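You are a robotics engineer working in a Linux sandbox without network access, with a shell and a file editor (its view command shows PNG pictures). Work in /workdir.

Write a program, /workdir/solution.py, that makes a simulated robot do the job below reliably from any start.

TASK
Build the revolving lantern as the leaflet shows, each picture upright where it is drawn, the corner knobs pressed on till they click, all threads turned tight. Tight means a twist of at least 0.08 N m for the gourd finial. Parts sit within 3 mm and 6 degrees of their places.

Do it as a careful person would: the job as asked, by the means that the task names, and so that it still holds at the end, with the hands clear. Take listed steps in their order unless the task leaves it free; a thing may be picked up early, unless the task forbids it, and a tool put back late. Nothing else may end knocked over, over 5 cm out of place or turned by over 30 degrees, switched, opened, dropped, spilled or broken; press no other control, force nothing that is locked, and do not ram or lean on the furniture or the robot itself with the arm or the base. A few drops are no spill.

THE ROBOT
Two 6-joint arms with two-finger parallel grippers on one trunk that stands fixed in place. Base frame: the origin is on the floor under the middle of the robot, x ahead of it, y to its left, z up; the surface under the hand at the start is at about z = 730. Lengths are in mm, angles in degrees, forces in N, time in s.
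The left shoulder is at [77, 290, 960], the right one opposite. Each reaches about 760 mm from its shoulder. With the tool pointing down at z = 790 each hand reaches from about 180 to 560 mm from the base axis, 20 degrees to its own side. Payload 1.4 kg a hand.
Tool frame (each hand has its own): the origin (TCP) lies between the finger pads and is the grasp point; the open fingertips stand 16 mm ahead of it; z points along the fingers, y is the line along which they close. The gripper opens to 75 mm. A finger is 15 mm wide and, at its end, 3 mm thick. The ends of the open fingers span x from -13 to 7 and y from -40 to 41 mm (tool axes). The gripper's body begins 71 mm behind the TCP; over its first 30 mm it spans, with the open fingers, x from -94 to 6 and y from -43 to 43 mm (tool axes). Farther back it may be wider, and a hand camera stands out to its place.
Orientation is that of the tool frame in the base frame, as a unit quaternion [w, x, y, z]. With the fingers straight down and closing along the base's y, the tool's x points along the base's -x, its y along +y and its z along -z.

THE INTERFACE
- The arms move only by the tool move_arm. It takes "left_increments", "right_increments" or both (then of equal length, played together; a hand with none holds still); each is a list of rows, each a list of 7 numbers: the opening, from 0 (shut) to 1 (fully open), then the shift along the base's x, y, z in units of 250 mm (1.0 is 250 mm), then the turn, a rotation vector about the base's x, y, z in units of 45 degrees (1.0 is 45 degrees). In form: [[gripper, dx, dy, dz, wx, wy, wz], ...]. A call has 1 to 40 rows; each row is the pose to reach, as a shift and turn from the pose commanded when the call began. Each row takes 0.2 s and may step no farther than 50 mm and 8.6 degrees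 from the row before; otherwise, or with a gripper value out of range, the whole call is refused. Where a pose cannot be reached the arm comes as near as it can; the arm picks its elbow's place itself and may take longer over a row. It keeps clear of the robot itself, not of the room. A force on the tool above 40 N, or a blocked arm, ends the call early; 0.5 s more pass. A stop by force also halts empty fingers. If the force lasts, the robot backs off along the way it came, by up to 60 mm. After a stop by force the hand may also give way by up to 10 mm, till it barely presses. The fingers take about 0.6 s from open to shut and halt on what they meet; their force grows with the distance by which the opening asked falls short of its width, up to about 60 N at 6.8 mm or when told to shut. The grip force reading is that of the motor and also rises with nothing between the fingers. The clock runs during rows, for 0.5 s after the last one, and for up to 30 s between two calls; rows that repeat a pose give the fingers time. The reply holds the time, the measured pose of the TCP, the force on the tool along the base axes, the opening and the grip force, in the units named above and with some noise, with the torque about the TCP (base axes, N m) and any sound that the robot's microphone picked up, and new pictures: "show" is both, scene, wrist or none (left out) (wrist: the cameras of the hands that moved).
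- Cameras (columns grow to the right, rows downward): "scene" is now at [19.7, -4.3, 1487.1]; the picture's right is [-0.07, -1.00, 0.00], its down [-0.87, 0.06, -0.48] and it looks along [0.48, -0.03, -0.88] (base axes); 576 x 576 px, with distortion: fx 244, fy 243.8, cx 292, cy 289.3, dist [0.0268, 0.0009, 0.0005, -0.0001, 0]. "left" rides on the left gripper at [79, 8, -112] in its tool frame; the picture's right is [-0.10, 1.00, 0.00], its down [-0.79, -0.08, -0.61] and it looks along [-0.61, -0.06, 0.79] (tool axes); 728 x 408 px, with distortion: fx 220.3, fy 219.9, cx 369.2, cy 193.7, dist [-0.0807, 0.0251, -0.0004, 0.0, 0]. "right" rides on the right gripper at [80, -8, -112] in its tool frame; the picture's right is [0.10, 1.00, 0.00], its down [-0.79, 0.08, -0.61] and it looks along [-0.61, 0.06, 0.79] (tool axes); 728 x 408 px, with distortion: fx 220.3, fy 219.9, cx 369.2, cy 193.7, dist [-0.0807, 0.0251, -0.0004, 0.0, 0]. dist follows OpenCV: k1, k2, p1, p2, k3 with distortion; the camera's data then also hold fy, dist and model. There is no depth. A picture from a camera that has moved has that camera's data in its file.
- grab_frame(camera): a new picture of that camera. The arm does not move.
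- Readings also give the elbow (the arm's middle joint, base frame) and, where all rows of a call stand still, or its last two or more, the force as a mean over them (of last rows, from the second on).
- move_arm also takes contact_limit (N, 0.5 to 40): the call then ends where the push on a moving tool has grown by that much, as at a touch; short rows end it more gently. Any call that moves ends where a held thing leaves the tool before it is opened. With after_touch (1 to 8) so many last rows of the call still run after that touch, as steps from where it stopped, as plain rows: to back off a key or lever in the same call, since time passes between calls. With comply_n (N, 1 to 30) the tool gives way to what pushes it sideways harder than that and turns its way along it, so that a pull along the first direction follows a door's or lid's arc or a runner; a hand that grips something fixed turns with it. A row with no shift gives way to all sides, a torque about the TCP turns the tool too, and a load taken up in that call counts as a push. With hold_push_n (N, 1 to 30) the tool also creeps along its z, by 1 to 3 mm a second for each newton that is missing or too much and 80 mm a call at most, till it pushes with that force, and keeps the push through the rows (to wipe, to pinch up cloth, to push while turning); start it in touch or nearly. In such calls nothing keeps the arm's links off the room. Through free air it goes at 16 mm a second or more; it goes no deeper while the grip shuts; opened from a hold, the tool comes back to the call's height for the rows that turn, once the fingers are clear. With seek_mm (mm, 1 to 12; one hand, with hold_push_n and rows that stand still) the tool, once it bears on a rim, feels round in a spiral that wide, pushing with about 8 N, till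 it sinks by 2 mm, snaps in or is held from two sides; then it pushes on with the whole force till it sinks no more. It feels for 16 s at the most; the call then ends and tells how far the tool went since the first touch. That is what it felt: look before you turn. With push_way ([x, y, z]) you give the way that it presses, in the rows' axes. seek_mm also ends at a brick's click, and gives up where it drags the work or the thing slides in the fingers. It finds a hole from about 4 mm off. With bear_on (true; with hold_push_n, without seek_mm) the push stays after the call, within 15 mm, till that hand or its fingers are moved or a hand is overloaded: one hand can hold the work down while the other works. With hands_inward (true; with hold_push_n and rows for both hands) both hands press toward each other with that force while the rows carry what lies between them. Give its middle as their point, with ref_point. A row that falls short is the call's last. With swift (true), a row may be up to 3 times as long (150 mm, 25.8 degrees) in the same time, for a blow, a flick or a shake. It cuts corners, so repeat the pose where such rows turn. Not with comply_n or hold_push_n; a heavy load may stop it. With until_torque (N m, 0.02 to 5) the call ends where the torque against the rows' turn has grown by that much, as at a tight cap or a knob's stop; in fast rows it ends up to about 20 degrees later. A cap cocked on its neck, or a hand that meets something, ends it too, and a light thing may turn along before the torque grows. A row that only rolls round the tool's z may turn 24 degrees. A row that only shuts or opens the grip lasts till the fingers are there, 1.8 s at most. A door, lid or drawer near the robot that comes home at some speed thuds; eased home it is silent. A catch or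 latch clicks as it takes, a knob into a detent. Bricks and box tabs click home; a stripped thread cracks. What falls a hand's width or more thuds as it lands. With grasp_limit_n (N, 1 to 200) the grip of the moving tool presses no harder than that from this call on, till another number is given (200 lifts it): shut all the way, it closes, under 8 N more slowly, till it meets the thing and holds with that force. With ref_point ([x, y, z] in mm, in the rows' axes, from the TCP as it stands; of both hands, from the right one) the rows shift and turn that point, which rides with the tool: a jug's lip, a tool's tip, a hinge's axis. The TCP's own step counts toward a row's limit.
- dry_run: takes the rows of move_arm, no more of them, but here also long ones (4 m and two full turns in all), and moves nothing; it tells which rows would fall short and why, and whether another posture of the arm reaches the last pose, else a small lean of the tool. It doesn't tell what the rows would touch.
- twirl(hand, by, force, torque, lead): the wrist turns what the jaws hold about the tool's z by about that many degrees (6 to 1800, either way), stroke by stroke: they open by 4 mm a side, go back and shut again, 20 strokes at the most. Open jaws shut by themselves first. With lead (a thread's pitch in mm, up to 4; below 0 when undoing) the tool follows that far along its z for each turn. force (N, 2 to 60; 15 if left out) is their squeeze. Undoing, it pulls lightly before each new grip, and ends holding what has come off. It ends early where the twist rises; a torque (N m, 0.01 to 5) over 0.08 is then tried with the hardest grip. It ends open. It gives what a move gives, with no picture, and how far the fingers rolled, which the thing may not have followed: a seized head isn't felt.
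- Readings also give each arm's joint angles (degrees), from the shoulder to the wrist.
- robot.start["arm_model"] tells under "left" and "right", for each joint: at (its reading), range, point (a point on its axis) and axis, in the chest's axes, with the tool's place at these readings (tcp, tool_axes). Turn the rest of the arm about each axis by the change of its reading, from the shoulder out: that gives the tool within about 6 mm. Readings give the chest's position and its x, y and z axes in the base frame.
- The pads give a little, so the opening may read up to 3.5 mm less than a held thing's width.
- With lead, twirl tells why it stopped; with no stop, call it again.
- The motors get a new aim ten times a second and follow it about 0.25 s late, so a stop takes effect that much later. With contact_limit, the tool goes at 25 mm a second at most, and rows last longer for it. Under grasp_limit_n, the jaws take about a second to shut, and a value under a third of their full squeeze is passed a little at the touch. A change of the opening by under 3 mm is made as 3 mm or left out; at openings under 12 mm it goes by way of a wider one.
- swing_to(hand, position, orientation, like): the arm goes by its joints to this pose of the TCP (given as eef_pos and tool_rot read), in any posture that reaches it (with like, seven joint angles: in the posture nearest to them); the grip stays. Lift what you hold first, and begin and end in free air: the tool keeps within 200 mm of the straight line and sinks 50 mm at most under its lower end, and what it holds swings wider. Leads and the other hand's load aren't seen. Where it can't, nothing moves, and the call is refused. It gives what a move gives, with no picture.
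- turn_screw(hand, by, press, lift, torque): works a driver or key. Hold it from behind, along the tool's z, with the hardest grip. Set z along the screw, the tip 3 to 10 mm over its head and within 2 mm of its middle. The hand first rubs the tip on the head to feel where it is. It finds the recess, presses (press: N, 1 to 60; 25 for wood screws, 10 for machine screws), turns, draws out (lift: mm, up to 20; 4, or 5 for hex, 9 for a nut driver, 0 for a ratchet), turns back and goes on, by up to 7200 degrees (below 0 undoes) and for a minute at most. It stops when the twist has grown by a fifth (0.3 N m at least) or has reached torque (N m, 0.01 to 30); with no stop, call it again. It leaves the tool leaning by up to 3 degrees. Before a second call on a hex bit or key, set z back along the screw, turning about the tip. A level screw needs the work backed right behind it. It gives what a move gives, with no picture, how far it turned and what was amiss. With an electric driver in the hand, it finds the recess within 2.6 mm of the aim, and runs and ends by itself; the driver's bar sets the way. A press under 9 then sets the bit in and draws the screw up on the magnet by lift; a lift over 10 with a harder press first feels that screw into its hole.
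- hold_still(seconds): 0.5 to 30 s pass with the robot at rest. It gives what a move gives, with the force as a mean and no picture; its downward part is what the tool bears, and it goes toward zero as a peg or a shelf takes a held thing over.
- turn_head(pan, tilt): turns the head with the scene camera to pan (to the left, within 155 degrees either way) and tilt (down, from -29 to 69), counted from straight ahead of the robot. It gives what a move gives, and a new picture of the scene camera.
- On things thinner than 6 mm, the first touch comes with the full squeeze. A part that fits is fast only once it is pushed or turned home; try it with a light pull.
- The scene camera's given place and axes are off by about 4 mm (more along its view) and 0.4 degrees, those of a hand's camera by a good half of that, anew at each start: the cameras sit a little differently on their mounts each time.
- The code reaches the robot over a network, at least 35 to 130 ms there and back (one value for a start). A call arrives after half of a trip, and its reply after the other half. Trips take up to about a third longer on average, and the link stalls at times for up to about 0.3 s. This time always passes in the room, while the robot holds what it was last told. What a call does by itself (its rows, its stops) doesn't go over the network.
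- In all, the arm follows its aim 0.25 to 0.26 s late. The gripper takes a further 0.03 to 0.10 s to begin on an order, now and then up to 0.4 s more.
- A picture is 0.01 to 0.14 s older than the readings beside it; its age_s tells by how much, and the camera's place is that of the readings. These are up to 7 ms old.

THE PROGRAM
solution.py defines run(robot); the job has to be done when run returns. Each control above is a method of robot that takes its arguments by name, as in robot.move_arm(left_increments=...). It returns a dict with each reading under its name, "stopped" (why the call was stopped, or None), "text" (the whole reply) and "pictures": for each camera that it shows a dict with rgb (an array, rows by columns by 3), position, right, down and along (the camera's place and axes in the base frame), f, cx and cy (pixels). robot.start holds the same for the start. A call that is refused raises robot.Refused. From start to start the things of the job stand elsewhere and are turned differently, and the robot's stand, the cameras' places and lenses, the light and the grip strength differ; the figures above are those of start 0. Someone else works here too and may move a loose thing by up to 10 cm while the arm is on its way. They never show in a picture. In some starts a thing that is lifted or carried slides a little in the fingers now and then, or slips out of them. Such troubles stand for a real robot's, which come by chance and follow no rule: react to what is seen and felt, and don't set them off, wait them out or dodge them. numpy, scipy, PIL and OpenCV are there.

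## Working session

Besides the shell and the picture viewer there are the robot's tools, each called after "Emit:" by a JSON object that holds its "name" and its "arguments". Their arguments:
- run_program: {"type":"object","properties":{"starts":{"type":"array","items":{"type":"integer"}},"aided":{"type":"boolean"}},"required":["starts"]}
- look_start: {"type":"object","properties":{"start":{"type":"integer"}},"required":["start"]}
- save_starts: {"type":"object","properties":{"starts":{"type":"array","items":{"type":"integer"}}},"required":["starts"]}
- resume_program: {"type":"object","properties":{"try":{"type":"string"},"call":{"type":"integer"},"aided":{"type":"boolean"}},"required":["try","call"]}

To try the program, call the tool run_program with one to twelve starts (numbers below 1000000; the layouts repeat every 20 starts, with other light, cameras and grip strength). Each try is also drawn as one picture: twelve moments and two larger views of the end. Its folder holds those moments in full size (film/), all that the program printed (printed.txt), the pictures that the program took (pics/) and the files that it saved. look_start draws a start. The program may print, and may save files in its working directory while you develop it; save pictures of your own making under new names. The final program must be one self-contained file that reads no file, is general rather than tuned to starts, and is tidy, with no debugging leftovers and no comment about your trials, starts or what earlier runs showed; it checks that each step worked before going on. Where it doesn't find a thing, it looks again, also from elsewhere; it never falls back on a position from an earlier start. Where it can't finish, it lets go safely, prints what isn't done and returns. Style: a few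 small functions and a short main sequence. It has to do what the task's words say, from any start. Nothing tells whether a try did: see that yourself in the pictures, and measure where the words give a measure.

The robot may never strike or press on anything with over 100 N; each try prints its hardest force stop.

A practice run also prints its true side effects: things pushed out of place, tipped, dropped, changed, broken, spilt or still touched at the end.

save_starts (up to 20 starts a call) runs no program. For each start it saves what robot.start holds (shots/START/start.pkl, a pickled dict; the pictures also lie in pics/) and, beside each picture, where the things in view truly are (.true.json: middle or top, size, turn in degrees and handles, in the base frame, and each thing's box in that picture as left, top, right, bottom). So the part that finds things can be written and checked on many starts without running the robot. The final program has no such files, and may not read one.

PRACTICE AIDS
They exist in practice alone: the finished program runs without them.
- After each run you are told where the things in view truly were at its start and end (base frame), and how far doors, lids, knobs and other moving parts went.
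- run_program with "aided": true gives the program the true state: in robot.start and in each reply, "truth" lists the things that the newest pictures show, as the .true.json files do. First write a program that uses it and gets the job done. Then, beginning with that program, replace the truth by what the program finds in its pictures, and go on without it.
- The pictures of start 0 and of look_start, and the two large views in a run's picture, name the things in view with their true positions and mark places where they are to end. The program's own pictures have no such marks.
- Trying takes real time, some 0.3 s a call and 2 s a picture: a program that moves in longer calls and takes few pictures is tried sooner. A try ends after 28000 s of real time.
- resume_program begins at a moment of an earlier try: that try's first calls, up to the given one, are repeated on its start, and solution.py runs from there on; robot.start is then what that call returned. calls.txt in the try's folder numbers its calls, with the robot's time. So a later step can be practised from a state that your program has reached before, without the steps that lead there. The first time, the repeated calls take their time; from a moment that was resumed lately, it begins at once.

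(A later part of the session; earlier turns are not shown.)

```bash
cd /workdir/dev; cat src/a_geom.py src/b_see.py
```

```text
import contextlib
import dataclasses
import functools
import itertools

import cv2
import numpy as np
from scipy.linalg import block_diag
from scipy.spatial import ConvexHull
from scipy.spatial.transform import Rotation


# ---------------------------------------------------------------- poses (4 x 4, mm and degrees)

def pose(place=(0, 0, 0), turn=(0, 0, 0)):
    """A pose from a position and a rotation vector."""
    out = np.eye(4)
    out[:3, :3] = cv2.Rodrigues(np.radians(np.array(turn, float)))[0]
    out[:3, 3] = place
    return out


def at(x=0., y=0., z=0., yaw=0.):
    return pose((x, y, z), (0, 0, yaw))


def inv(frame):
    out = np.eye(4)
    out[:3, :3] = frame[:3, :3].T
    out[:3, 3] = -frame[:3, 3] @ frame[:3, :3]
    return out


def carry(frame, points):
    return np.asarray(points, float) @ frame[:3, :3].T + frame[:3, 3]


def turn_of(frame):
    return Rotation.from_matrix(frame[:3, :3]).as_rotvec(degrees=True)


def yaw_of(frame):
    return np.degrees(np.arctan2(frame[1, 0], frame[0, 0]))


def wrap(angle, period=360):
    return (angle + period / 2) % period - period / 2


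def norm(vectors):
    return np.linalg.norm(vectors, axis=-1)


def unit(vectors):
    return vectors / (norm(vectors)[..., None] + 1e-12)


# ---------------------------------------------------------------- solids

class Piece:
    """A convex solid."""

    def __init__(self, corners):
        self.corners = np.array(corners, float)
        hull = ConvexHull(self.corners)
        self.planes, self.faces = np.unique(hull.equations.round(6), axis=0), self.corners[hull.simplices]

    def outline(self, eye):
        """The closed chain of corners that bounds the solid as seen from eye."""
        rays = self.corners - eye
        ahead = unit(unit(rays).mean(0))
        across = unit(np.cross(ahead, (.36, .48, .8)))
        flat = rays @ np.c_[across, np.cross(ahead, across)] / np.maximum(rays @ ahead, 1e-3)[:, None]
        return self.corners[cv2.convexHull(flat.astype('f4'), returnPoints=False, clockwise=True)[:, 0]]

    def blocks(self, eye, points, reach):
        """Whether the sight lines to the points, taken reach times as long, pass through it."""
        start = self.planes[:, :3] @ eye + self.planes[:, 3]
        slope = (points - eye) @ self.planes[:, :3].T
        slope[np.abs(slope) < 1e-9] = 1e-9
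        cross = -start / slope
        enter = np.where(slope < 0, cross, 0).max(1)
        return enter < np.where(slope > 0, cross, reach).min(1).clip(max=reach)

    def cloud(self, spacing=9.):
        """Points spread over its surface."""
        count = int(np.ptp(self.corners, axis=0).max() / spacing * 1.5) + 1
        shares = np.array([(a, b, count - a - b) for a in range(count + 1) for b in range(count + 1 - a)]) / count
        points = (shares @ self.faces).reshape(-1, 3)
        return points[np.unique((points / spacing * 1.5).round(), axis=0, return_index=True)[1]]

    def gap(self, points):
        return (points @ self.planes[:, :3].T + self.planes[:, 3]).max(-1)


def ring(radius, z, x=0., y=0., count=32):
    angle = np.arange(count) * 2 * np.pi / count
    return np.c_[x + radius * np.cos(angle), y + radius * np.sin(angle), np.full(count, z)]


def oblong(half_x, half_y, z, x=0., y=0.):
    return np.array([(x + a * half_x, y + b * half_y, z) for a, b in ((1, 1), (-1, 1), (-1, -1), (1, -1))], float)


def turned(*profile, count=32):
    """A solid of revolution from (radius, z) pairs."""
    return Piece(np.vstack([ring(radius, z, count=count) for radius, z in profile]))


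def block(half_x, half_y, low, high, x=0., y=0.):
    return Piece(np.vstack([oblong(half_x, half_y, z, x, y) for z in (low, high)]))


# ---------------------------------------------------------------- pictures

def soft(value, low, high):
    return np.clip((value - low) / (high - low), 0, 1)


def red(rgb):
    r, g, b = np.moveaxis(rgb, -1, 0)
    return soft((r + b - 2 * g) / (r + g + b + 60), .01, .14) * soft((r - g) / (r + g + 40), .02, .12)


def lacquer(rgb):
    """Red paint in the light, against other colours and against the dark of a hole or a side."""
    return red(rgb) * soft(rgb[..., 0], 25, 130)


def yellow(rgb):
    r, g, b = np.moveaxis(rgb, -1, 0)
    return soft((np.minimum(r, g) - b) / (g + b + 30), .02, .18)


def gold(rgb):
    r, g, b = np.moveaxis(rgb, -1, 0)
    return soft((np.minimum(r, g) - b) / (g + b + 30), .1, .5)


def wood(rgb):
    r, g, b = np.moveaxis(rgb, -1, 0)
    return yellow(rgb) * (1 - soft((np.minimum(r, g) - b) / (g + b + 30), .36, .52))


def green(rgb):
    r, g, b = np.moveaxis(rgb, -1, 0)
    return soft((g - np.maximum(r, b)) / (g + r + 30), -.02, .16)


def blue(rgb):
    r, g, b = np.moveaxis(rgb, -1, 0)
    return soft((b - r) / (b + r + 30), .05, .3)


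def bright(rgb):
    return np.log(rgb.sum(-1) + 30)


def look_up(image, pixels):
    grid = np.clip(pixels, -9, 2000).astype('f4').reshape(len(pixels), -1, 2)
    found = cv2.remap(image, grid, None, cv2.INTER_LINEAR, borderMode=cv2.BORDER_REPLICATE)
    return found.reshape(pixels.shape[:-1] + image.shape[2:])


def colour_cast(data):
    """A camera's colour cast, from the dark greys in a picture, which are mostly the robot's own."""
    pixels = np.asarray(data['rgb'], 'f4')[::2, ::2].reshape(-1, 3) + .5
    pixels = pixels[(pixels[:, 1] > 20) & (pixels[:, 1] < 80)]
    hues, middle = np.log(pixels / pixels[:, 1:2]), np.zeros(3, 'f4')
    for width in (.25, .15, .1, .08, .06):
        middle = np.median(hues[np.abs(hues - middle).max(1) < width], 0)
    return np.exp(middle) / np.float32((1, 1, .98))


class Picture:
    """One picture with its lens; points are given in the camera's frame."""

    def __init__(self, data, cast=1):
        self.rgb, self.levels = np.asarray(data['rgb'], 'f4') / cast, {}
        self.focal = np.array([data['f'], data.get('fy', data['f'])])
        self.middle = np.array([data['cx'], data['cy']])
        self.dist = np.array(data.get('dist', np.zeros(5)), float)
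        self.size = np.array(self.rgb.shape[1::-1])
        self.free = np.ones(self.rgb.shape[:2], 'f4')
        self.eye = pose(data['position'])
        self.eye[:3, :3] = Rotation.from_matrix(np.c_[data['right'], data['down'], data['along']]).as_matrix()

    def pixels(self, points):
        flat = points[..., :2] / np.maximum(points[..., 2:], 1.)
        x, y = np.moveaxis(flat, -1, 0)
        r2 = x * x + y * y
        k1, k2, p1, p2, _ = self.dist
        skew = np.stack([2 * p1 * x * y + p2 * (r2 + 2 * x * x), p1 * (r2 + 2 * y * y) + 2 * p2 * x * y], -1)
        return (flat * (1 + k1 * r2 + k2 * r2 * r2)[..., None] + skew) * self.focal + self.middle

    def rays(self, pixels):
        lens = np.array([[self.focal[0], 0, self.middle[0]], [0, self.focal[1], self.middle[1]], [0, 0, 1]])
        flat = cv2.undistortPointsIter(np.array(pixels, float).reshape(-1, 1, 2), lens, self.dist, None, None,
                                       (cv2.TERM_CRITERIA_COUNT, 30, 0))[:, 0]
        return np.c_[flat, np.ones(len(flat))]

    def shows(self, pixels, margin=3):
        return ((pixels > margin) & (pixels < self.size - 1 - margin)).all(-1)

    def colours(self, pixels):
        return look_up(self.rgb, pixels)

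    def level(self, pixels, tint, blur):
        if (tint, blur) not in self.levels:
            self.levels[tint, blur] = cv2.GaussianBlur(tint(self.rgb).astype('f4'), (0, 0), blur)
        return look_up(self.levels[tint, blur], pixels)

    def claim(self, shape, frame):
        """Marks the pixels of a thing that has been found, so that they count for no other."""
        for piece in shape.pieces:
            outline = cv2.convexHull(self.pixels(carry(inv(self.eye) @ frame, piece.corners)).round().astype('i4'))
            cv2.fillConvexPoly(self.free, outline, 0.)

    def edges(self, pixels, outward, tint, width):
        """How far outward each pixel's edge lies, where the tint falls off, and how clear it is."""
        steps = np.arange(-width - 1.5, width + 1.6, .5)
        level = tint(self.colours(pixels[:, None] + outward[:, None] * steps[:, None]))
        fall = level[:, :-6] + level[:, 1:-5] + level[:, 2:-4] - level[:, 4:-2] - level[:, 5:-1] - level[:, 6:]
        best = (fall * (1 - .3 * (steps[3:-3] / width) ** 2)).argmax(1)
        shift, clear = steps[3:-3][best], fall[np.arange(len(best)), best] / 3
        near = np.arange(-2, 2.1, .5)
        for _ in range(2):
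            rgb = self.colours(pixels[:, None] + outward[:, None] * (shift[:, None] + near)[..., None])
            contrast = rgb[:, 0] - rgb[:, -1]
            share = ((rgb - rgb[:, -1:]) * contrast[:, None]).sum(-1) / (contrast ** 2).sum(-1).clip(1)[:, None]
            shift = shift + np.clip(share.clip(0, 1).sum(1) * .5 - 2.25, -.75, .75)
        return shift, soft(clear, .1, .4) * soft(norm(contrast), 8, 30)


class Shape:
    """A body of convex pieces, and flat marks on it: loops with the tint inside if counterclockwise from above.

    Both are given with the tint that sets them off, or pieces with None if their outline is not to be looked for.
    """

    def __init__(self, solids, marks=()):
        self.solids, self.marks = list(solids), list(marks)
        self.pieces = [piece for piece, _ in solids]

    def __add__(self, other):
        return Shape(self.solids + other.solids, self.marks + other.marks)

    def moved(self, frame, traced=True):
        return Shape([(Piece(carry(frame, piece.corners)), tint if traced else None) for piece, tint in self.solids],
                     [(carry(frame, loop), tint) for loop, tint in self.marks if traced])

    def cloud(self):
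        return np.vstack([piece.cloud() for piece in self.pieces])

    def samples(self, picture, frame, covers=(), spacing=3.):
        """Visible points on its edges, their directions and tints; frame and covers are in the camera's frame."""
        eye = inv(frame)[:3, 3]
        loops = [(piece.outline(eye), tint, piece) for piece, tint in self.solids if tint]
        loops += [(loop, tint, None) for loop, tint in self.marks
                  if abs(unit(np.cross(loop[1] - loop[0], loop[2] - loop[1])) @ unit(loop.mean(0) - eye)) > .2]
        points, ways, tints = [np.zeros((0, 3))], [np.zeros((0, 3))], []
        for loop, tint, own in loops:
            sides = np.roll(loop, -1, 0) - loop
            sight = loop + sides / 2 - eye
            length = norm(np.cross(sides, unit(sight))) / norm(sight) * picture.focal[0]
            ends = np.r_[0, np.cumsum(length)]
            count = int(np.clip(ends[-1] / spacing, 10, 240))
            along = (np.arange(count) + .5) * ends[-1] / count
            side = np.searchsorted(ends, along) - 1
            point = loop[side] + sides[side] * ((along - ends[side]) / length[side])[:, None]
            way = unit(sides[side])
            outside = point + unit(np.cross(point - eye, way)) * .004 * norm(point - eye)[:, None]
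            seen = np.ones(count, bool)
            for piece in self.pieces:
                if piece is not own:
                    seen &= ~(piece.blocks(eye, outside, 9.) if own else piece.blocks(eye, point, .995))
            points.append(point[seen])
            ways.append(way[seen])
            tints += [tint] * seen.sum()
        points, ways, tints = np.vstack(points), np.vstack(ways), np.array(tints, object)
        ahead = carry(frame, points)
        seen = picture.shows(picture.pixels(ahead)) & (ahead[:, 2] > 10)
        seen &= ~hidden(ahead, covers)
        return points[seen], ways[seen], tints[seen]


def seen_from(frame, bodies):
    """Shapes with their frames, given in another frame."""
    return [(shape, frame @ place) for shape, place in bodies]


def hidden(points, covers, margin=.008):
    """Which points (camera frame) lie behind, or within an angle of, the covers: (shape, frame) pairs."""
    out = np.zeros(len(points), bool)
    nudges = margin * np.array([(1, 0, 0), (-1, 0, 0), (0, 1, 0), (0, -1, 0)])
    spread = (points + nudges[:, None] * points[:, 2:]).reshape(-1, 3)
    for shape, frame in covers:
        back = inv(frame)
        local = carry(back, spread)
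        for piece in shape.pieces:
            out |= piece.blocks(back[:3, 3], local, .995).reshape(4, -1).any(0)
    return out


def normals(picture, frame, points, ways):
    pixels = picture.pixels(carry(frame, points))
    way = unit(picture.pixels(carry(frame, points + .1 * ways)) - pixels)
    return pixels, np.c_[-way[:, 1], way[:, 0]]


def worth(picture, shape, frame, way, covers):
    """How much a picture would tell of a shape's shift along a way; all is given in the camera's frame."""
    points, ways, _ = shape.samples(picture, frame, covers)
    pixels, outward = normals(picture, frame, points, ways)
    return (((picture.pixels(carry(frame, points) + way) - pixels) * outward).sum(-1) ** 2).sum()


def rarity(outward):
    """Weights under which edges of a rare direction, such as a rod's ends, are not outvoted by the others."""
    weights = ((outward @ outward.T) ** 8).sum(1) ** -.6
    return weights / weights.sum()


def fit(picture, shape, place, spread, start, covers=(), widths=(4, 3, 2, 1.5)):
    """Fits unknowns of covariance spread so that the shape's edges meet those in the picture.

    place(unknowns) is the shape's frame in the camera's. Blur may shift all edges of a tint a little in or out.
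    Returns the unknowns, their covariance and the share of the edges that was found.
    """
    points, ways, tints = shape.samples(picture, place(start), covers)
    if len(points) < 8:
        return start, spread, 0.
    count, kinds = len(start), list(dict.fromkeys(tints))
    swell = np.array([tints == tint for tint in kinds], float).T
    prior = block_diag(np.linalg.inv(spread), np.eye(len(kinds)) / .25 ** 2)
    x = np.r_[start, np.zeros(len(kinds))]
    for width in widths:
        pixels, outward = normals(picture, place(x[:count]), points, ways)
        shift, weight = np.zeros(len(pixels)), np.zeros(len(pixels))
        for tint in kinds:
            these = tints == tint
            shift[these], weight[these] = picture.edges(pixels[these], outward[these], tint, width)
        shift -= swell @ x[count:]
        nudged = np.array([picture.pixels(carry(place(x[:count] + step), points)) for step in .01 * np.eye(count)])
        slopes = np.c_[((nudged - pixels) * outward).sum(-1).T / .01, swell]
        step = np.zeros(len(x))
        for scale in np.geomspace(width / 2, width / 5, 4):
            trust = weight / (1 + ((shift - slopes @ step) / scale) ** 2) / max(scale, .6) ** 2
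            information = prior + slopes.T @ (slopes * trust[:, None])
            step = np.linalg.solve(information, slopes.T @ (trust * shift) - prior @ x)
        x = x + step
    share = rarity(outward) @ ((np.abs(shift - slopes @ step) < .8) & (weight > .25))
    return x[:count], np.linalg.inv(information)[:count, :count], share


def search(picture, shape, frames, covers=(), reach=2.5):
    """How well the shape matches the picture in each of many frames near to the first."""
    points, ways, tints = shape.samples(picture, frames[0], covers, spacing=6.)
    if not len(points):
        return np.zeros(len(frames))
    turns, places = frames[:, :3, :3].transpose(0, 2, 1), frames[:, None, :3, 3]
    pixels = picture.pixels(points @ turns + places)
    way = unit(picture.pixels((points + .1 * ways) @ turns + places) - pixels)
    outward = np.stack([-way[..., 1], way[..., 0]], -1) * reach
    score, weights = np.zeros(len(frames)), rarity(outward[0] / reach)
    for tint in set(tints):
        these = tints == tint
        inner, outer = (picture.level(pixels[:, these] + side * outward[:, these], tint, reach / 2) for side in (-1, 1))
        counts = picture.shows(pixels[:, these]) * look_up(picture.free, pixels[:, these] - outward[:, these])
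        score += ((inner - outer).clip(-.3, .6) * counts) @ weights[these]
    return score


def poses(twists):
    """Many poses at once, from rows of a shift and a rotation vector."""
    out = np.tile(np.eye(4), (len(twists), 1, 1))
    out[:, :3, :3], out[:, :3, 3] = Rotation.from_rotvec(twists[:, 3:], degrees=True).as_matrix(), twists[:, :3]
    return out


def find(picture, shape, place, spread, covers=()):
    """Like fit, for one shape, but first tries many values of the unknowns."""
    frame = place(np.zeros(len(spread)))
    nudged = [inv(frame) @ place(step) for step in .1 * np.eye(len(spread))]
    slopes = np.array([np.r_[change[:3, 3], turn_of(change)] for change in nudged]) / .1
    draws = np.random.default_rng(0).normal(size=(1500, len(spread))) @ np.linalg.cholesky(spread).T
    draws[0], best = 0, np.zeros(len(spread))
    for scale, reach in ((1.2, 3.), (.3, 2.)):
        trials = best + scale * draws
        best = trials[search(picture, shape, frame @ poses(trials @ slopes), covers, reach).argmax()]
    found = fit(picture, shape, place, spread, best, covers)
    for scale in (.1, .2, .3, .45, .6):
        if found[2] < .88:
            trials = found[0] + scale * draws[1:]
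            start = trials[search(picture, shape, frame @ poses(trials @ slopes), covers, 1.2).argmax()]
            again = fit(picture, shape, place, spread, start, covers, (2.5, 2, 1.5, 1.5))
            found = again if again[2] > found[2] + .04 else found
    return found


def hunt(picture, shape, tint, period, spots, count):
    """Tries an upright shape on the spots where its tint shows. Returns the best distinct scores and frames."""
    back, step = inv(picture.eye), min(period, 15)
    pixels = picture.pixels(carry(back, spots + shape.cloud.mean(0)))
    spots = spots[picture.shows(pixels) & (picture.level(pixels, tint, 3.) > .15)]
    tiles, scores, frames, found = spots[:, :2] // 120, [np.zeros(0)], [np.zeros((0, 4, 4))], []
    for tile in np.unique(tiles, axis=0):
        near = spots[(tiles == tile).all(1)]
        near = near[norm(near - near.mean(0)).argsort()]
        for yaw in np.arange(0, period, step / 2 if period > 90 else step):
            frames.append(poses(np.c_[near, np.tile((0, 0, yaw), (len(near), 1))]))
            scores.append(search(picture, shape, back @ frames[-1], reach=2.))
    scores, frames = np.hstack(scores), np.vstack(frames)
    nudges = poses(np.random.default_rng(0).uniform(-1, 1, (400, 6)) * (5, 5, 0, 0, 0, 7))
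    while len(scores) and len(found) < count:
        trials = frames[scores.argmax()] @ nudges
        fine = search(picture, shape, back @ trials, reach=1.2)
        found.append((fine.max(), trials[fine.argmax()]))
        apart = norm(frames[:, :2, 3] - found[-1][1][:2, 3]) > 25
        scores, frames = scores[apart], frames[apart]
    return sorted(found, key=lambda entry: -entry[0])
```

```bash
cd /workdir/dev; cat src/c_parts.py src/d_arm.py
```

```text
# ---------------------------------------------------------------- the parts, each in its own frame with z up

TABLE, TRAY, DECK = 730., 736., 754.
CORNERS = ((60, 60), (-60, 60), (-60, -60), (60, -60))
WELLS = ((0, 33), (0, -33))

BASE = Shape([(block(75, 75, -14, 0), None), (block(75, 75, -.1, 0), lacquer), (block(2, 36, -1, 2.5, 74.5), None)], [
    (loop[::-1], lacquer) for loop in [oblong(4.5, 35, 0, 70), ring(4.05, 0)]
    + [oblong(5.1, 5.1, 0, *corner) for corner in CORNERS] + [ring(19.6, 0, *well) for well in WELLS]])
CANDLE = Shape([(turned((17.5, 0), (19, 1.5), (19, 25)), None)], [(ring(18.7, 25), bright)])
SPINDLE = Shape([(turned((6, 12), (6, 99)), yellow), (turned((2.5, 0), (4, 3), (4, 12)), yellow),
                 (turned((2.7, 99), (2.7, 117), (1, 122)), None)])
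SPINDLE_HOLDER = Shape([(turned((15, 0), (15, 10)), None)])
DRUM = Shape([(turned((7, 53), (7, 64)), yellow), (turned((40.5, 0), (40.5, 52)), None)],
             [(ring(38.8, 52)[::-1], bright), (ring(3, 64)[::-1], bright)])
WHEEL = Shape([(turned((40, 0), (40, 7)), yellow), (turned((7, 0), (7, 17)), None)], [(ring(7, 17), red), (ring(3, 17)[::-1], lacquer)])
GROOVE = ((9.05, -1.8, 13), (9.05, -1.8, 131), (9.05, 1.8, 131), (9.05, 1.8, 13))
POST = Shape([(block(9, 9, 12, 138), yellow), (Piece([*oblong(3.5, 3.5, 0), *block(5, 5, 2, 12).corners]), yellow),
              (turned((4, 138), (4, 152), (1.5, 160)), yellow)],
             [(carry(at(yaw=yaw), GROOVE), bright) for yaw in (0, 90, 180, 270)])
POST_HOLDER = Shape([(block(12, 12, 0, 10), yellow)])
FIELD = ((-46.5, -1.55, 6), (46.5, -1.55, 6), (46.5, -1.55, 118), (-46.5, -1.55, 118))
PANELS = {tint: Shape([(Piece([*oblong(52, 1.5, 0), *block(54.5, 1.5, 4, 124).corners]), yellow)],
                      [(oblong(50, 1.5, 124.1), bright)] + [(carry(at(yaw=yaw), FIELD), tint) for yaw in (0, 180)])
          for tint in (red, gold, blue, green)}
STILE = Shape([(block(4, 1.5, 4, 124, x=-50.5), wood)])
RACK = Shape([(block(43, 6, 0, 10), None)])
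ROOF = Shape([(block(75, 75, 0, 8), None), (block(75, 75, 7.9, 8), lacquer), (turned((8.5, 8), (8.5, 20)), None),
              (turned((3, 20), (3, 30)), None)],
             [(loop[::-1], lacquer) for x, y in CORNERS for loop in (ring(4.6, 8, x, y), oblong(20, 20, 8, x * .483, y * .483))])
KNOB = Shape([(turned((9, 0), (9, 11), (7.6, 16), (4.3, 21.5)), gold)])
FINIAL = Shape([(turned((11.5, 0), (12.5, 12), (6.5, 19)), gold), (turned((6, 19), (8.2, 24.4), (6.5, 28), (1, 34)), gold)])

FINGER = [(x, y, z) for z, low, high, thick in ((16, -3, 7, 3), (-14, -19, 7, 13), (-48, -45, 7, 24.5), (-71, -48, 7, 24.5))
          for x in (low, high) for y in (0, thick)]
FINGERS = [Shape([(Piece(np.array(FINGER) * (1, side, 1)), None)]) for side in (1, -1)]
PALM = Shape([(Piece([(x, y, z) for x in (-94, 7) for y in (-46, 46) for z in (-67, -240)]), None)])
HOUSING = Shape([(Piece([(x, y, z) for x, z in ((97, -96), (113, -117), (80, -150), (0, -200), (0, -110))
                         for y in (-32, 32)]), None)])
BALL = 60 * unit(np.array([way for way in itertools.product(range(-2, 3), repeat=3) if max(map(abs, way)) == 2], float))
STAND = Shape([(block(125, 440, 800, 866, x=38), None)] + [(Piece([*ring(58, 860, 60, y, 12), *ring(58, 1200, 60, y, 12)]), None) for y in (300, -300)])


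def hand(width):
    """The gripper's shapes with their frames in the tool's frame."""
    return [(FINGERS[0], at(y=width / 2)), (FINGERS[1], at(y=-width / 2)), (PALM, at())]


# ---------------------------------------------------------------- the arms

JOINTS = [0, 1, 3, 4, 5, 6]
DOWN = pose(turn=(0, 180, 0))
OPENING = 75.
PINCH = (2, 0, 9)
BACKLASH = np.array([.18, .08, .05, .03, .1, .06])
FRICTION = np.array([.37, 1.35, .7, .5, .72, .6])
STIFFNESS = np.array([80, 80, 80, 10, 10, 10])
HOME = np.array([0, 24.4, 81, 74.5, 89.4, 0])

# What an arm learns from pictures: its joints' offsets, its camera's shift and turn on the mount, the passing play of the
# joints, the shift of the whole arm, the lantern's place and yaw, and the shift and turn of a part in the fingers.
OFFSET, MOUNT, PLAY, SHIFT, SITE, SLIP = (slice(*ends) for ends in itertools.pairwise((0, 6, 12, 18, 21, 24, 30)))
SIGMAS = np.array([.4, .4, .5, 2.4, 1.4, 2.6, 2, 2, 2, .2, .2, .2, .1, .15, .15, .22, .14, .12, 1.8, 1.8, 2, *np.ones(9)])


class Trouble(Exception):
    """A step that did not work."""


class Lost(Trouble):
    """The lantern is not where it was."""


class Arm:
    """One arm. Its joints' true angles differ from the readings by offsets that are learnt from pictures."""

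    def __init__(self, robot, side):
        self.robot, self.side = robot, side
        model, chest = robot.start['arm_model'][side], np.array(robot.start['chest position'])
        self.zero, self.limits = np.array(model['at'])[JOINTS], np.array(model['range'], float)[JOINTS]
        self.limits += (3, -3)
        self.limits[2, 0] = 22
        self.pivots, self.axes = np.array(model['point'])[JOINTS] + chest, unit(np.array(model['axis'])[JOINTS])
        self.rest = pose(model['tcp'] + chest)
        self.rest[:3, :3] = Rotation.from_matrix(np.transpose(model['tool_axes'])).as_matrix()
        self.camera, self.cast = Picture(robot.start['pictures'][side]), colour_cast(robot.start['pictures'][side])
        self.mount = inv(self.rest) @ self.camera.eye
        self.read, self.sent, self.slack = self.zero.copy(), self.zero.copy(), np.zeros(6)
        self.lead, self.ways = np.array([-FRICTION, FRICTION]), np.ones(6)
        self.opening = self.width = min(robot.start[side + '_gripper_width'], OPENING)
        self.reply, self.load, self.clicked, self.stale, self.mate = robot.start, [], False, False, None
        self.home_slopes, self.sighted = self.chain(HOME)[1][:3], self.zero
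        self.errors, self.spread = np.zeros(len(SIGMAS)), np.diag(SIGMAS ** 2)
        self.errors[SHIFT] = 1, 0, -4

    def links(self, angles):
        """The tool's pose at these angles, a point on each joint's axis, and the axes."""
        frame, pivots, axes = np.eye(4), np.zeros((6, 3)), np.zeros((6, 3))
        for j, change in enumerate(angles - self.zero):
            pivots[j], axes[j] = carry(frame, self.pivots[j]), frame[:3, :3] @ self.axes[j]
            swing = pose(turn=self.axes[j] * change)
            swing[:3, 3] = self.pivots[j] - swing[:3, :3] @ self.pivots[j]
            frame = frame @ swing
        return frame @ self.rest, pivots, axes

    def chain(self, angles):
        """The tool's pose at these angles, and how it moves for each degree of each joint."""
        frame, pivots, axes = self.links(angles)
        return frame, np.c_[np.radians(np.cross(axes, frame[:3, 3] - pivots)), axes].T

    def truly(self, angles, errors=None):
        """Like chain, but where the tool truly is at these readings, which are about right at the home pose."""
        errors = self.errors if errors is None else errors
        frame, slopes = self.chain(angles + errors[OFFSET] + errors[PLAY] - self.slack)
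        frame[:3, 3] += errors[SHIFT] - self.home_slopes @ errors[OFFSET]
        return frame, slopes

    def tool(self, errors=None):
        return self.truly(self.read, errors)[0]

    def lens(self, errors=None):
        """The camera's pose in the tool's frame."""
        shift, turn = (self.errors if errors is None else errors)[MOUNT].reshape(2, 3)
        return pose(shift) @ self.mount @ pose(turn=turn)

    def eye(self, errors=None):
        return self.tool(errors) @ self.lens(errors)

    def heading(self, point):
        """The direction from the shoulder to a point."""
        return np.degrees(np.arctan2(*(point[:2] - self.pivots[0, :2])[::-1]))

    def solve(self, goal, angles=None):
        """The readings at which the tool truly is at goal, leaning where it must, and its miss in mm and degrees."""
        if angles is None:
            heading = self.heading(goal[:3, 3])
            roll = wrap(heading - yaw_of(goal @ pose(turn=(0, 180, 0))))
            angles = np.array([heading * self.axes[0, 2], 30, 80, 50, 90, np.clip(roll, -110, 110) * self.axes[0, 2]])
        weights, (low, high) = np.array([1, 1, 1, .7, .7, .7]), self.limits.T
        for _ in range(20):
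            frame, slopes = self.truly(angles)
            miss = np.r_[goal[:3, 3] - frame[:3, 3], turn_of(goal @ inv(frame))]
            slopes, free = slopes * weights[:, None], np.ones(6, bool)
            for _ in range(3):
                step = np.linalg.solve(slopes.T @ slopes * np.outer(free, free) + .01 * np.eye(6),
                                       slopes.T @ (miss * weights) * free)
                stuck = (angles <= low) & (step < 0) | (angles >= high) & (step > 0)
                if not stuck.any():
                    break
                free &= ~stuck
            if np.abs(step).max() < .004:
                break
            angles = np.clip(angles + step * min(1, 25 / np.abs(step).max()), low, high)
        return angles, norm(miss)

    def series(self, goals, angles=None):
        """The readings for poses that are taken in turn."""
        return [angles := self.solve(goal, angles)[0] for goal in goals]

    def note(self, reply):
        """Takes in a reply; the TCP's reading refines the rounded joint angles."""
        angles = np.array(reply[self.side + '_joint angles'])[JOINTS]
        frame, slopes = self.chain(angles)
        slopes = slopes[:3]
        miss = reply[self.side + '_eef_pos'] - frame[:3, 3]
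        angles = angles + slopes.T @ np.linalg.solve(slopes @ slopes.T + 6 * np.eye(3), miss)
        self.slack = np.clip(self.slack + angles - self.read, -BACKLASH, BACKLASH)
        self.read, self.reply, self.width = angles, reply, reply[self.side + '_gripper_width']
        self.clicked |= 'snap' in reply['text']

    def send(self, path, still=3, **options):
        """Plays a list of commanded joint angles, a row each."""
        if self.stale:
            self.rebase()
        path = [np.clip(angles, *(self.limits + (-2.5, 2.5)).T) for angles in path]
        rows, last = [], self.sent
        for angles in path:
            before, after = self.chain(last)[0], self.chain(angles)[0]
            count = int(max(norm(after[:3, 3] - before[:3, 3]) / 42, norm(turn_of(after @ inv(before))) / 7.5)) + 1
            rows += list(np.linspace(last, angles, count + 1)[1:])
            last = angles
        rows += [last] * still
        while rows:
            start, steps = self.chain(self.sent)[0], []
            while rows and len(steps) < 40 and (not steps or norm(steps[-1][4:]) < 3.3):
                self.sent = rows.pop(0)
                frame = self.chain(self.sent)[0]
                steps.append([float(self.opening / OPENING), *((frame[:3, 3] - start[:3, 3]) / 250).tolist(),
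                              *(turn_of(frame @ inv(start)) / 45).tolist()])
            self.note(self.robot.move_arm(**{self.side + '_increments': steps}, **options))
            hitch = self.reply['stopped'] or 'out of reach' in self.reply['text'] and 'out of reach'
            if hitch:
                for arm in (self, self.mate):
                    arm.note(self.reply)
                    arm.sent, arm.stale = arm.read, True
                raise Trouble(f'{self.side} arm stopped: {hitch}')

    def reaches(self, stops):
        """Asks the robot whether the arm keeps clear of its trunk through these joint readings."""
        start, rows, turn = self.chain(self.sent)[0], [], np.zeros(3)
        for angles in (*np.linspace(self.read, stops[0], 7)[1:], *stops[1:]):
            frame = self.chain(angles + (0, 2, 1, -.5, 0, 0))[0]
            short = turn_of(frame @ inv(start))
            turn = min(short, short - 360 * unit(short), key=lambda way: norm(way - turn))
            rows.append([.5, *((frame[:3, 3] - start[:3, 3]) / 250).tolist(), *(turn / 45).tolist()])
        text = self.robot.dry_run(**{self.side + '_increments': rows})['text']
        return 'short' not in text or 'other arm' in text

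    def follow(self, path, free=True, still=3, **options):
        """Leads the joints' readings along path, each pushed just far enough ahead to beat its friction."""
        path = np.array([self.read, *path])
        moves = np.diff(path, axis=0)
        ways = np.zeros_like(moves)
        for i in range(len(moves)):
            ahead = path[min(i + 3, len(moves))] - path[i]
            ways[i] = np.where(np.abs(ahead) > .03, np.sign(ahead), ways[i - 1])
        leads = self.lead.mean(0) + ways * (self.lead[1] - self.lead[0]) / 2
        slack = functools.reduce(lambda slack, move: np.clip(slack + move, -BACKLASH, BACKLASH), moves, self.slack)
        self.send(path[1:] + leads, still, **options)
        self.slack = slack
        if free:
            moved = (self.read - path[max(0, len(path) - 6)]) * ways[-1] > .12
            short = (path[-1] - self.read) * ways[-1] > .06
            change = np.clip(path[-1] - self.read, -1, 1) * np.where(moved, .4, short * .8)
            self.lead[0] += change * np.where(ways[-1] < 0, 1, .15)
            self.lead[1] += change * np.where(ways[-1] > 0, 1, .15)

    def line(self, goal, step):
        """Joint readings along the straight line from where the tool is to goal."""
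        start, angles, path = self.tool(), self.read, []
        shift, turn = goal[:3, 3] - start[:3, 3], turn_of(goal @ inv(start))
        count = int(max(norm(shift), norm(turn) * 5) / step) + 1
        for share in np.arange(1, count + 1) / count:
            frame = pose(turn=turn * share) @ start
            frame[:3, 3] = start[:3, 3] + shift * share
            angles, miss = self.solve(frame, angles)
            path.append(angles)
        if miss > 15:
            raise Trouble(f'{self.side} arm cannot reach {goal[:3, 3].round()}')
        return path

    def move(self, goal, step=15., **options):
        """Goes straight to goal, slowing down at the end."""
        path = self.line(goal, step)
        last = path[-2] if len(path) > 1 else self.read
        self.follow(path[:-1] + [last + (path[-1] - last) * share for share in (.5, .8, 1)], **options)

    def balls(self, angles):
        """The middles of four balls that hold the elbow, the forearm and the wrist."""
        pivots = self.links(angles)[1]
        return np.array([pivots[2], pivots[2:4].mean(0), pivots[3], pivots[4]])

    def gap(self, angles, cloud, width, load=()):
        """How far the arm and its load keep from the points of cloud, the robot's stand and the trays."""
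        tool, bodies = self.truly(angles)[0], [*hand(width), (HOUSING, at()), *load]
        own = np.vstack([carry(tool @ frame, piece.corners) for shape, frame in bodies[2:] for piece in shape.pieces])
        skin = np.vstack([own, carry(tool, HOUSING.cloud[::5]), carry(tool, PALM.cloud[::15])])
        gaps = [own[:, 2].min() - TRAY] + [piece.gap(skin).min() for piece in STAND.pieces]
        gaps += [norm(cloud - ball).min() - norm(BALL[0]) for ball in self.balls(angles)]
        cloud = cloud[norm(cloud - tool[:3, 3]) < 260]
        if len(cloud):
            gaps += [piece.gap(carry(inv(tool @ frame), cloud)).min() for shape, frame in bodies for piece in shape.pieces]
        return min(gaps)

    def route(self, stops):
        """Joint readings for each row of a way through stops, eased at each."""
        path = []
        for start, end in zip(stops, stops[1:]):
            before, after = self.chain(start)[0], self.chain(end)[0]
            rows = max(np.abs((end - start) / (5, 5, 6, 7, 7, 7.5)).max(), norm(turn_of(after @ inv(before))) / 7,
                       norm(after[:3, 3] - before[:3, 3]) / 38)
            if rows > .02:
                speeds = np.minimum(np.arange(1., rows + 3.5), 3)
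                speeds = np.minimum(speeds, speeds[::-1])
                path += [start + (end - start) * share for share in np.cumsum(speeds) / speeds.sum()]
        return path or [stops[-1]]

    def raised(self, angles, height):
        frame = self.truly(angles)[0]
        return angles if frame[2, 3] > height else self.solve(at(z=height - frame[2, 3]) @ frame, angles)[0]

    def swing(self, end, cloud):
        """Goes by the joints, as high as it takes to clear the points of cloud."""
        def gaps(path):
            return [self.gap(angles, cloud, max(self.width, self.opening), self.load) for angles in path]

        wanted, best = min(22, min(gaps([self.read, end])) - 1), None
        low = min(self.chain(angles)[0][2, 3] for angles in (self.read, end))
        for height in np.r_[0, np.arange(low + 40, 1130, 35)]:
            path = self.route([self.read, self.raised(self.read, height), self.raised(end, height), end])
            fine = np.vstack([np.linspace(a, b, 3)[1:] for a, b in zip([self.read, *path], path)])
            least = min(gaps(fine))
            if best is None or least > best[0]:
                best = least, path
            if least >= wanted:
                break
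        log('swing', self.side, round(wanted), round(best[0]), round(height), len(best[1]))
        if best[0] < min(wanted, 5):
            raise Trouble(f'{self.side} arm finds no free way')
        self.follow(best[1])

    def stoop(self, goal, point, axis=(0, 0, 1), rise=28., free=True):
        """Brings a point of the tool straight along axis until the tool is at goal.

        On the way the tool turns a little about that point, so that every joint is under way and none sticks.
        """
        end = self.solve(goal, self.read)[0]
        slopes = self.truly(end)[1]
        turns = np.array(list(itertools.product(np.arange(-2, 2.1, .5), repeat=3)))
        twists = np.c_[np.radians(np.cross(goal[:3, :3] @ point, turns)) - rise * np.array(axis), turns]
        moves = np.linalg.solve(slopes.T @ slopes + .002 * np.eye(6), slopes.T @ twists.T).T
        merits = np.abs(moves).min(1).clip(max=1.1) - .06 * norm(turns) + .3 * (moves * self.ways > 0).all(1)
        move = moves[merits.argmax()]
        self.ways = np.sign(move)
        path = end + self.ways * BACKLASH - self.slack - np.linspace(1, 0, int(rise / 4) + 1)[:, None] * move
        back = np.array(self.route([self.read, path[0]])) + np.where(path[0] > self.read, self.lead[1], self.lead[0])
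        self.send([*back, *(path + np.where(move > 0, self.lead[1], self.lead[0]))])
        self.slack = self.ways * BACKLASH
        log('   stoop', move, path[-1] - self.read, self.lead[(move > 0).astype(int), range(6)], end)
        if free:
            short = (path[-1] - self.read).clip(-1.5, 1.5)
            self.lead[(move > 0).astype(int), range(6)] += .9 * short - .55 * short.clip(-.35, .35)

    def settle(self, goal, within=2.2):
        """Stoops along the fingers until their pinch is where goal has it."""
        for _ in range(4):
            self.stoop(goal, PINCH, -goal[:3, 2])
            log('settle', carry(self.tool(), PINCH) - carry(goal, PINCH))
            if norm(carry(goal, PINCH) - carry(self.tool(), PINCH)) < within:
                break

    def loaded(self, angles, force, point=(0, 0, 0)):
        """The angles to ask for, so that the joints' springs bear down on a point of the tool with a force."""
        frame, slopes = self.truly(angles)
        levers = slopes[2] + np.radians(np.cross(slopes[3:].T, frame[:3, :3] @ point))[:, 2]
        return angles - force * np.degrees(np.degrees(levers) / 1000 / STIFFNESS)

    def press(self, point, forces, **options):
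        self.send([self.loaded(self.read, force, point) for force in forces], **options)

    def rebase(self):
        """Makes the commanded pose a known one again, after the robot has changed it by itself."""
        frame = self.chain(self.read)[0]
        with contextlib.suppress(self.robot.Refused):
            reply = self.robot.swing_to(hand=self.side, position=frame[:3, 3].tolist(), like=np.insert(self.read, 2, 0).tolist(),
                                        orientation=np.roll(Rotation.from_matrix(frame[:3, :3]).as_quat(), 1).tolist())
            self.sent, self.stale = self.read, False
            self.note(reply)

    def grip(self, width, **options):
        """Moves the fingers, with the arm's joints eased so that they stay where they are."""
        self.opening = width
        self.send([self.read + self.lead.mean(0)], still=6, **options)
        return self.width

    def site(self, errors=None):
        """The lantern's frame, on the deck of its base."""
        x, y, yaw = (self.errors if errors is None else errors)[SITE]
        return at(x, y, DECK, yaw)

    def bodies(self):
        """The shapes of the hand and its load, with their frames in the tool's."""
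        return [*hand(self.width), (HOUSING, at()), *self.load]

    def cloud(self, angles):
        tool = self.truly(angles)[0]
        return np.vstack([carry(tool @ frame, shape.cloud[::3]) for shape, frame in self.bodies()]
                         + [ball + BALL for ball in self.balls(angles)])

    def forget(self, unknowns, values, sigmas):
        self.errors[unknowns], self.spread[unknowns], self.spread[:, unknowns] = values, 0, 0
        self.spread[unknowns, unknowns] = np.diag(np.square(sigmas))

    def expect(self, site, shift, turn):
        self.forget(SITE, (*site[:2, 3], yaw_of(site)), (shift, shift, turn))

    def photo(self):
        """A new picture. What was known of the joints' play fades as far as they have moved since the last."""
        keep = np.ones(len(SIGMAS))
        keep[PLAY], self.sighted = .8 * np.exp(-np.abs(self.read - self.sighted).max() / 15), self.read
        self.errors, self.spread = keep * self.errors, np.outer(keep, keep) * self.spread + np.diag((1 - keep ** 2) * SIGMAS ** 2)
        return Picture(self.robot.grab_frame(camera=self.side)['pictures'][self.side], self.cast)

    def learn(self, picture, shape, place, covers, unknowns, *doubts):
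        """Learns from a shape whose frame in the camera's is place(errors). Tells whether it was seen.

        Some unknowns may have changed by the first of the doubts; a further one is taken if it fits clearly better.
        The covers, which may hide it, are given in the camera's frame.
        """
        best = None, None, .32
        for doubt in doubts:
            spread = self.spread.copy()
            spread[unknowns, unknowns] += np.diag(np.square(doubt))
            found = find(picture, shape, lambda x: place(self.errors + x), spread, covers)
            merit = found[2] - (unknowns == SLIP) * max(found[0] @ np.linalg.solve(spread, found[0]) - 10, 0) / 25
            log('learn', self.side, 'slip' if unknowns == SLIP else 'site', round(found[2], 2), (self.errors + found[0])[unknowns], round(merit, 2), (self.errors + found[0])[:9])
            best = (*found[:2], merit) if merit > best[2] + .1 else best
            if best[2] > .8:
                break
        if best[0] is not None:
            self.errors, self.spread = self.errors + best[0], best[1]
        return best[0] is not None

    def sight(self, picture, shape, covers=(), drift=0.):
        """Learns from a picture of the lantern, which may have drifted by some mm. Tells whether it was seen."""
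        covers = seen_from(inv(self.lens()), [*covers, *hand(self.width)])
        return self.learn(picture, shape, lambda errors: inv(self.eye(errors)) @ self.site(errors), covers, SITE,
                          (drift, drift, drift / 2))
```

```bash
cd /workdir/dev; cat src/e_hand.py src/f_bench.py
```

```text
# ---------------------------------------------------------------- kinds of parts, and how to grip them

@dataclasses.dataclass(eq=False)
class Kind:
    """How a kind of part is handled; heights are in its own frame."""
    name: str
    shape: Shape
    period: float               # it is gripped and set alike after this turn about z
    pinch: float                # height of the grip
    width: float                # what the jaws then hold
    opening: float
    squeeze: float
    pitches: tuple              # how far the fingers may lean from the vertical, the best first
    depth: float                # how far it goes down into its seat
    lean: float = .3            # how crooked it may stand
    holder: Shape = Shape([])
    shifts: tuple = ((0, 0),)   # places of the grip, ahead and up, the best first
    aside: float = 0.           # how far from its side it is looked at
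    front: Shape = None         # what the camera sees of it in the hand, if not all
    skirt: float = 0.           # how far it reaches down past the part of it that enters
    proud: float = 0.           # how far it stays above its seat until it is pressed or turned home
    traced: bool = False        # whether its edges help to find the lantern afterwards


KINDS = {kind.name: kind for kind in (
    Kind('candle', CANDLE, 15, 23, 38, 58, 22, (0, 15, -15, 30, -25), 12),
    Kind('spindle', SPINDLE, 15, 78, 12, 36, 30, (20, 10, 30, 0, 40, -10), 12, 1., SPINDLE_HOLDER),
    Kind('drum', DRUM, 15, 61, 14, 32, 20, (0, 15, 30, 45), 23, shifts=((-1.5, 0),), skirt=53),
    Kind('wheel', WHEEL, 15, 16, 14, 32, 20, (0, 15, 30), 12, shifts=((-1, 0),)),
    Kind('post', POST, 90, 108, 18, 40, 40, (20, 30, 10, 0, 40), 12, 1., POST_HOLDER, ((0, 0), (0, 15)), traced=True),
    *(Kind(name, PANELS[tint], 180, 113, 3, 28, 30, (37, 44, 30, 50, 23), 126, 3., RACK, ((0, 0), (12, 0), (-20, 0)),
           aside=60, front=STILE, traced=True)
      for name, tint in (('star panel', red), ('carp panel', gold), ('moon panel', blue), ('lotus panel', green))),
    Kind('roof', ROOF, 90, 17, 16.5, 36, 50, (0, 15, 30, 40), 22, traced=True),
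    Kind('knob', KNOB, 15, 12, 18, 38, 40, (0, 10, 20, 30, 40, -10), 14, proud=2.5),
    Kind('finial', FINIAL, 15, 9, 24.5, 44, 20, (0, 10, -10), 8, shifts=((-2, 0),), proud=6))}


@dataclasses.dataclass(eq=False)
class Part:
    kind: Kind
    frame: np.ndarray           # where it stands, or stood before it was taken
    taken: np.ndarray = None    # its frame in the tool's as it was gripped
    held: np.ndarray = None     # the same now, while it is in the hand


@dataclasses.dataclass(order=True)
class Plan:
    """A way to move a part: its frame and its seat as turned for the grip, which is given in its frame."""
    effort: float
    frame: np.ndarray = dataclasses.field(compare=False)
    grip: np.ndarray = dataclasses.field(compare=False)
    seat: np.ndarray = dataclasses.field(compare=False)
    look: np.ndarray = dataclasses.field(compare=False)


def aim(point, yaw, pitch=0., back=0., lean=0.):
    """The tool's pose with the fingertips' pinch on a point or back from it, pitched towards yaw."""
    return at(*point, yaw) @ pose(turn=(lean, -pitch, 0)) @ DOWN @ at(z=-back) @ at(*-np.array(PINCH))


def effort(arm, goals, cloud, width, strict):
    """How awkward it is for the arm to take these poses in turn."""
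    total, angles = 0, None
    for goal in goals:
        angles, miss = arm.solve(goal, angles)
        room = np.minimum(angles - arm.limits[:, 0], arm.limits[:, 1] - angles)
        total += strict * miss + (np.maximum(10 - room, 0) ** 2).sum() / 10 + abs(angles[5]) / 60
        total += max(angles[2] - 134, 0) ** 2 / 4 + max(55 - angles[2], 0) ** 2 / 30
        if miss > 15:
            return total + 1000
        total += max(12 - arm.gap(angles, cloud, width), 0) ** 2
    return total


def plans(arm, part, seat, cloud):
    """Ways to grip a part and to set it into a seat of the lantern, the easiest first."""
    kind, found, yaws = part.kind, [], np.arange(0, 360, max(part.kind.period, 30))
    for (rank, pitch), (place, (along, up)) in itertools.product(enumerate(kind.pitches), enumerate(kind.shifts)):
        if len(found) > 8 and min(found).effort < 3 * (rank + place):
            continue
        grip = aim((along, 0, kind.pinch + up), 0, pitch)
        sets = [effort(arm, [arm.site() @ seat @ at(z=rise, yaw=yaw) @ grip for rise in (kind.depth + kind.skirt + 30, 0)],
                       cloud, kind.width + 12, 80) for yaw in yaws]
        for yaw in yaws if min(sets) < 1000 else ():
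            frame = part.frame @ at(yaw=yaw)
            take = effort(arm, [frame @ grip, at(z=18) @ frame @ grip], cloud, kind.opening, 15)
            if take < 1000:
                look, side = min((effort(arm, [frame @ grip @ at(0, side, -70)], cloud, kind.opening, 3), side)
                                 for side in {kind.aside, -kind.aside})
                found.append(Plan(take + look / 2 + min(sets) + 3 * (rank + place), frame, grip,
                                  seat @ at(yaw=yaws[np.argmin(sets)]), frame @ grip @ at(0, side, -70)))
    return sorted(found)


def locate(arm, picture, shape, frame, sigmas, covers=(), pivot=0.):
    """Refines a shape's frame from a picture, all in the tool's frame. Returns it and the share of edges found."""
    back = inv(arm.lens())

    def moved(x):
        return frame @ at(z=pivot) @ pose(x[:3], x[3:]) @ at(z=-pivot)

    covers = seen_from(back, [*covers, *hand(arm.width)])
    x, _, share = find(picture, shape, lambda x: back @ moved(x), np.diag(np.square(sigmas)), covers)
    log('locate', round(share, 2), x)
    return moved(x), share


# ---------------------------------------------------------------- the bench: what stands where

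PARK = np.array([-40, 5, 85, 80, 90, -20.])
HANDY = (350, -55)
# Where the idle hand may stand to watch the lantern: ahead of it, to the hand's own side, above the deck, yaw and pitch.
LOOKOUTS = ((135, 110, 160, 80, 20), (120, 150, 160, 75, 20), (150, 185, 160, 75, 20), (120, 170, 225, 70, 20), (-50, 185, 190, 10, 20))


def grid(z, spacing=5.):
    """Points over the part of the table that the arms reach."""
    x, y = np.meshgrid(np.arange(150, 720, spacing), np.arange(-720, 560, spacing), indexing='ij')
    return np.stack([x, y, np.full(x.shape, z)], -1)


class Bench:
    """The arms, the loose parts, and the lantern as far as it is built."""

    def __init__(self, robot):
        self.robot, self.arms = robot, [Arm(robot, side) for side in ('left', 'right')]
        self.arms[0].mate, self.arms[1].mate = self.arms[::-1]
        self.cast = colour_cast(robot.start['pictures']['scene'])
        self.loose, self.lantern, self.lookout = None, BASE, None

    def things(self, arm, but=None):
        """Points on the lantern and the loose parts; before the survey, wherever parts might be."""
        if self.loose is None:
            points = grid(895., 25.).reshape(-1, 3)
            others = [points[norm(points[:, :2] - arm.site()[:2, 3]) > 190]]
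        else:
            others = [carry(part.frame, part.kind.shape.cloud) for part in self.loose if part is not but and part.held is None]
        return np.vstack([carry(arm.site(), self.lantern.cloud), *others])

    def swing(self, arm, angles):
        arm.swing(angles, np.vstack([self.things(arm), arm.mate.cloud(arm.mate.read)]))

    def nearest(self, point):
        return min(self.arms, key=lambda arm: norm(arm.pivots[0, :2] - point[:2]))

    def park(self, but=None):
        for arm in self.arms[::-1] if self.lookout is self.arms[1] else self.arms:
            if arm is not but and np.abs(arm.read - PARK).max() > 10:
                self.swing(arm, PARK)
        self.lookout = None

    def doubt(self, arm, angles, tools):
        """How unsure it stays where the arm's load is at these poses, if the other arm looks on from these angles."""
        other, (shape, held), total = arm.mate, arm.load[0], 0
        back = inv(other.truly(angles)[0] @ other.lens())
        fingers, lantern = seen_from(inv(other.lens()), hand(12)), back @ other.site()
        for tool, weight in zip(tools, (1, .4)):
            tool = lantern @ inv(arm.site()) @ tool
            covers = fingers + seen_from(tool, arm.bodies()[:-1])
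            depth = unit((tool @ held - tool @ arm.lens())[:3, 3])
            total += weight / (worth(other.camera, shape, tool @ held, depth, covers + [(self.lantern, lantern)]) + .5)
        return total + 2 / (worth(other.camera, self.lantern, lantern, lantern[:3, 2], covers) + .5)

    def post_lookout(self, arm, tools, skip):
        """Brings the other hand to where it best sees the arm's load, clear of the arm at these poses."""
        other, options = arm.mate, []
        side, cloud = np.sign(other.pivots[0, 1]), np.vstack([self.things(other), *map(arm.cloud, arm.series(tools))])
        for x, y, z, yaw, pitch in LOOKOUTS:
            angles, miss = other.solve(aim(other.site()[:3, 3] + (x, side * y, z), -side * yaw, pitch))
            if miss < 25 and other.gap(angles, cloud, 12) > 38:
                there = np.abs(other.read - angles).max() < 5
                options.append((self.doubt(arm, angles, tools[1:]) * (.7 if there else 1), there, angles))
        options.sort(key=lambda option: option[0])
        for doubt, there, angles in options[skip:] + options[:skip]:
            if there or other.reaches([angles]):
                if not there:
                    other.opening = 12
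                    self.swing(other, angles)
                log('lookout', round(doubt, 2), len(options), there, other.tool()[:3, 3] - other.site()[:3, 3])
                self.lookout = other
                return
        self.park(arm)

    def relay(self, arm):
        """The arm's tool in the frame of the lookout's tool, by way of the lantern that both have seen."""
        return inv(self.lookout.tool()) @ self.lookout.site() @ inv(arm.site()) @ arm.tool()

    def overview(self):
        self.park()
        return Picture(self.robot.grab_frame(camera='scene')['pictures']['scene'], self.cast)

    def peer(self, arm, goal):
        """A picture by the hand at goal, or None if it cannot get there."""
        angles, miss = arm.solve(goal)
        self.park(arm)
        if miss < 60 and arm.gap(angles, self.things(arm), OPENING, arm.load) > 20 and arm.reaches([angles]):
            arm.opening = arm.opening if arm.load else OPENING
            self.swing(arm, angles)
            return arm.photo()
        log('no view', goal[:3, 3], round(miss))

    def view(self, arm, turn=0., pitch=25., back=80., lean=0., drift=1.):
        """Looks at the lantern, turned from the arm's own side. Tells whether it was seen."""
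        top = arm.site()[:3, 3] + (0, 0, self.lantern.cloud[:, 2].max())
        picture = self.peer(arm, aim(top, arm.heading(top) + turn, pitch, back, lean))
        return picture is not None and arm.sight(picture, self.lantern, arm.load, drift)

    def learn(self, arm, views):
        """Learns the arm's errors from views of the base."""
        if sum(self.view(arm, *view, drift=0.) for view in views) < 2:
            raise Trouble(f'the {arm.side} hand does not see the base')

    def find_base(self):
        """Finds the bare base in the head's picture, which it returns."""
        picture = self.overview()
        if self.loose is None:
            picture.claim(ROOF, hunt(picture, ROOF, red, 90, grid(TRAY).reshape(-1, 3), 1)[0][1])
        for part in self.loose or ():
            picture.claim(part.kind.shape, part.frame)
        score, frame = hunt(picture, BASE, red, 360, grid(DECK).reshape(-1, 3), 1)[0]
        log('base', round(score, 2), frame[:2, 3], yaw_of(frame))
        for arm in self.arms:
            arm.expect(frame, 6, 3)
        return picture

    def find_lantern(self):
        """Finds the partly built lantern, which may have been shifted, first by the head and then by a free hand."""
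        picture, arm = self.overview(), min(self.arms, key=lambda arm: len(arm.load))
        before, shifts = arm.site(), np.array(list(itertools.product(range(-120, 121, 3), repeat=2)))
        frames = poses(np.pad(shifts[norm(shifts).argsort()], ((0, 0), (0, 4)))) @ before
        scores = search(picture, self.lantern, inv(picture.eye) @ frames, reach=1.5)
        log('lantern', scores.max(), scores[0], frames[scores.argmax()][:2, 3])
        for frame, turn in itertools.product((frames[scores.argmax()], before), (0, 30)):
            arm.expect(frame, 6, 3)
            if self.view(arm, turn, 20):
                arm.mate.expect(arm.site(), 3, 1)
                return
        arm.expect(before, 6, 3)
        raise Lost('the lantern is not to be found')

    def survey(self, names):
        """Looks from the head and from both hands where the parts with these names stand."""
        pictures = [self.overview()]
        for arm in self.arms:
            side = np.sign(arm.pivots[0, 1])
            for x, y, yaw in ((300, 230, -10), (300, 420, 10)):
                picture = self.peer(arm, aim((x, side * y, 935), side * yaw))
                if picture:
                    picture.eye = arm.eye()
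                    pictures.append(picture)
        self.loose = identify(pictures, self, names)
```

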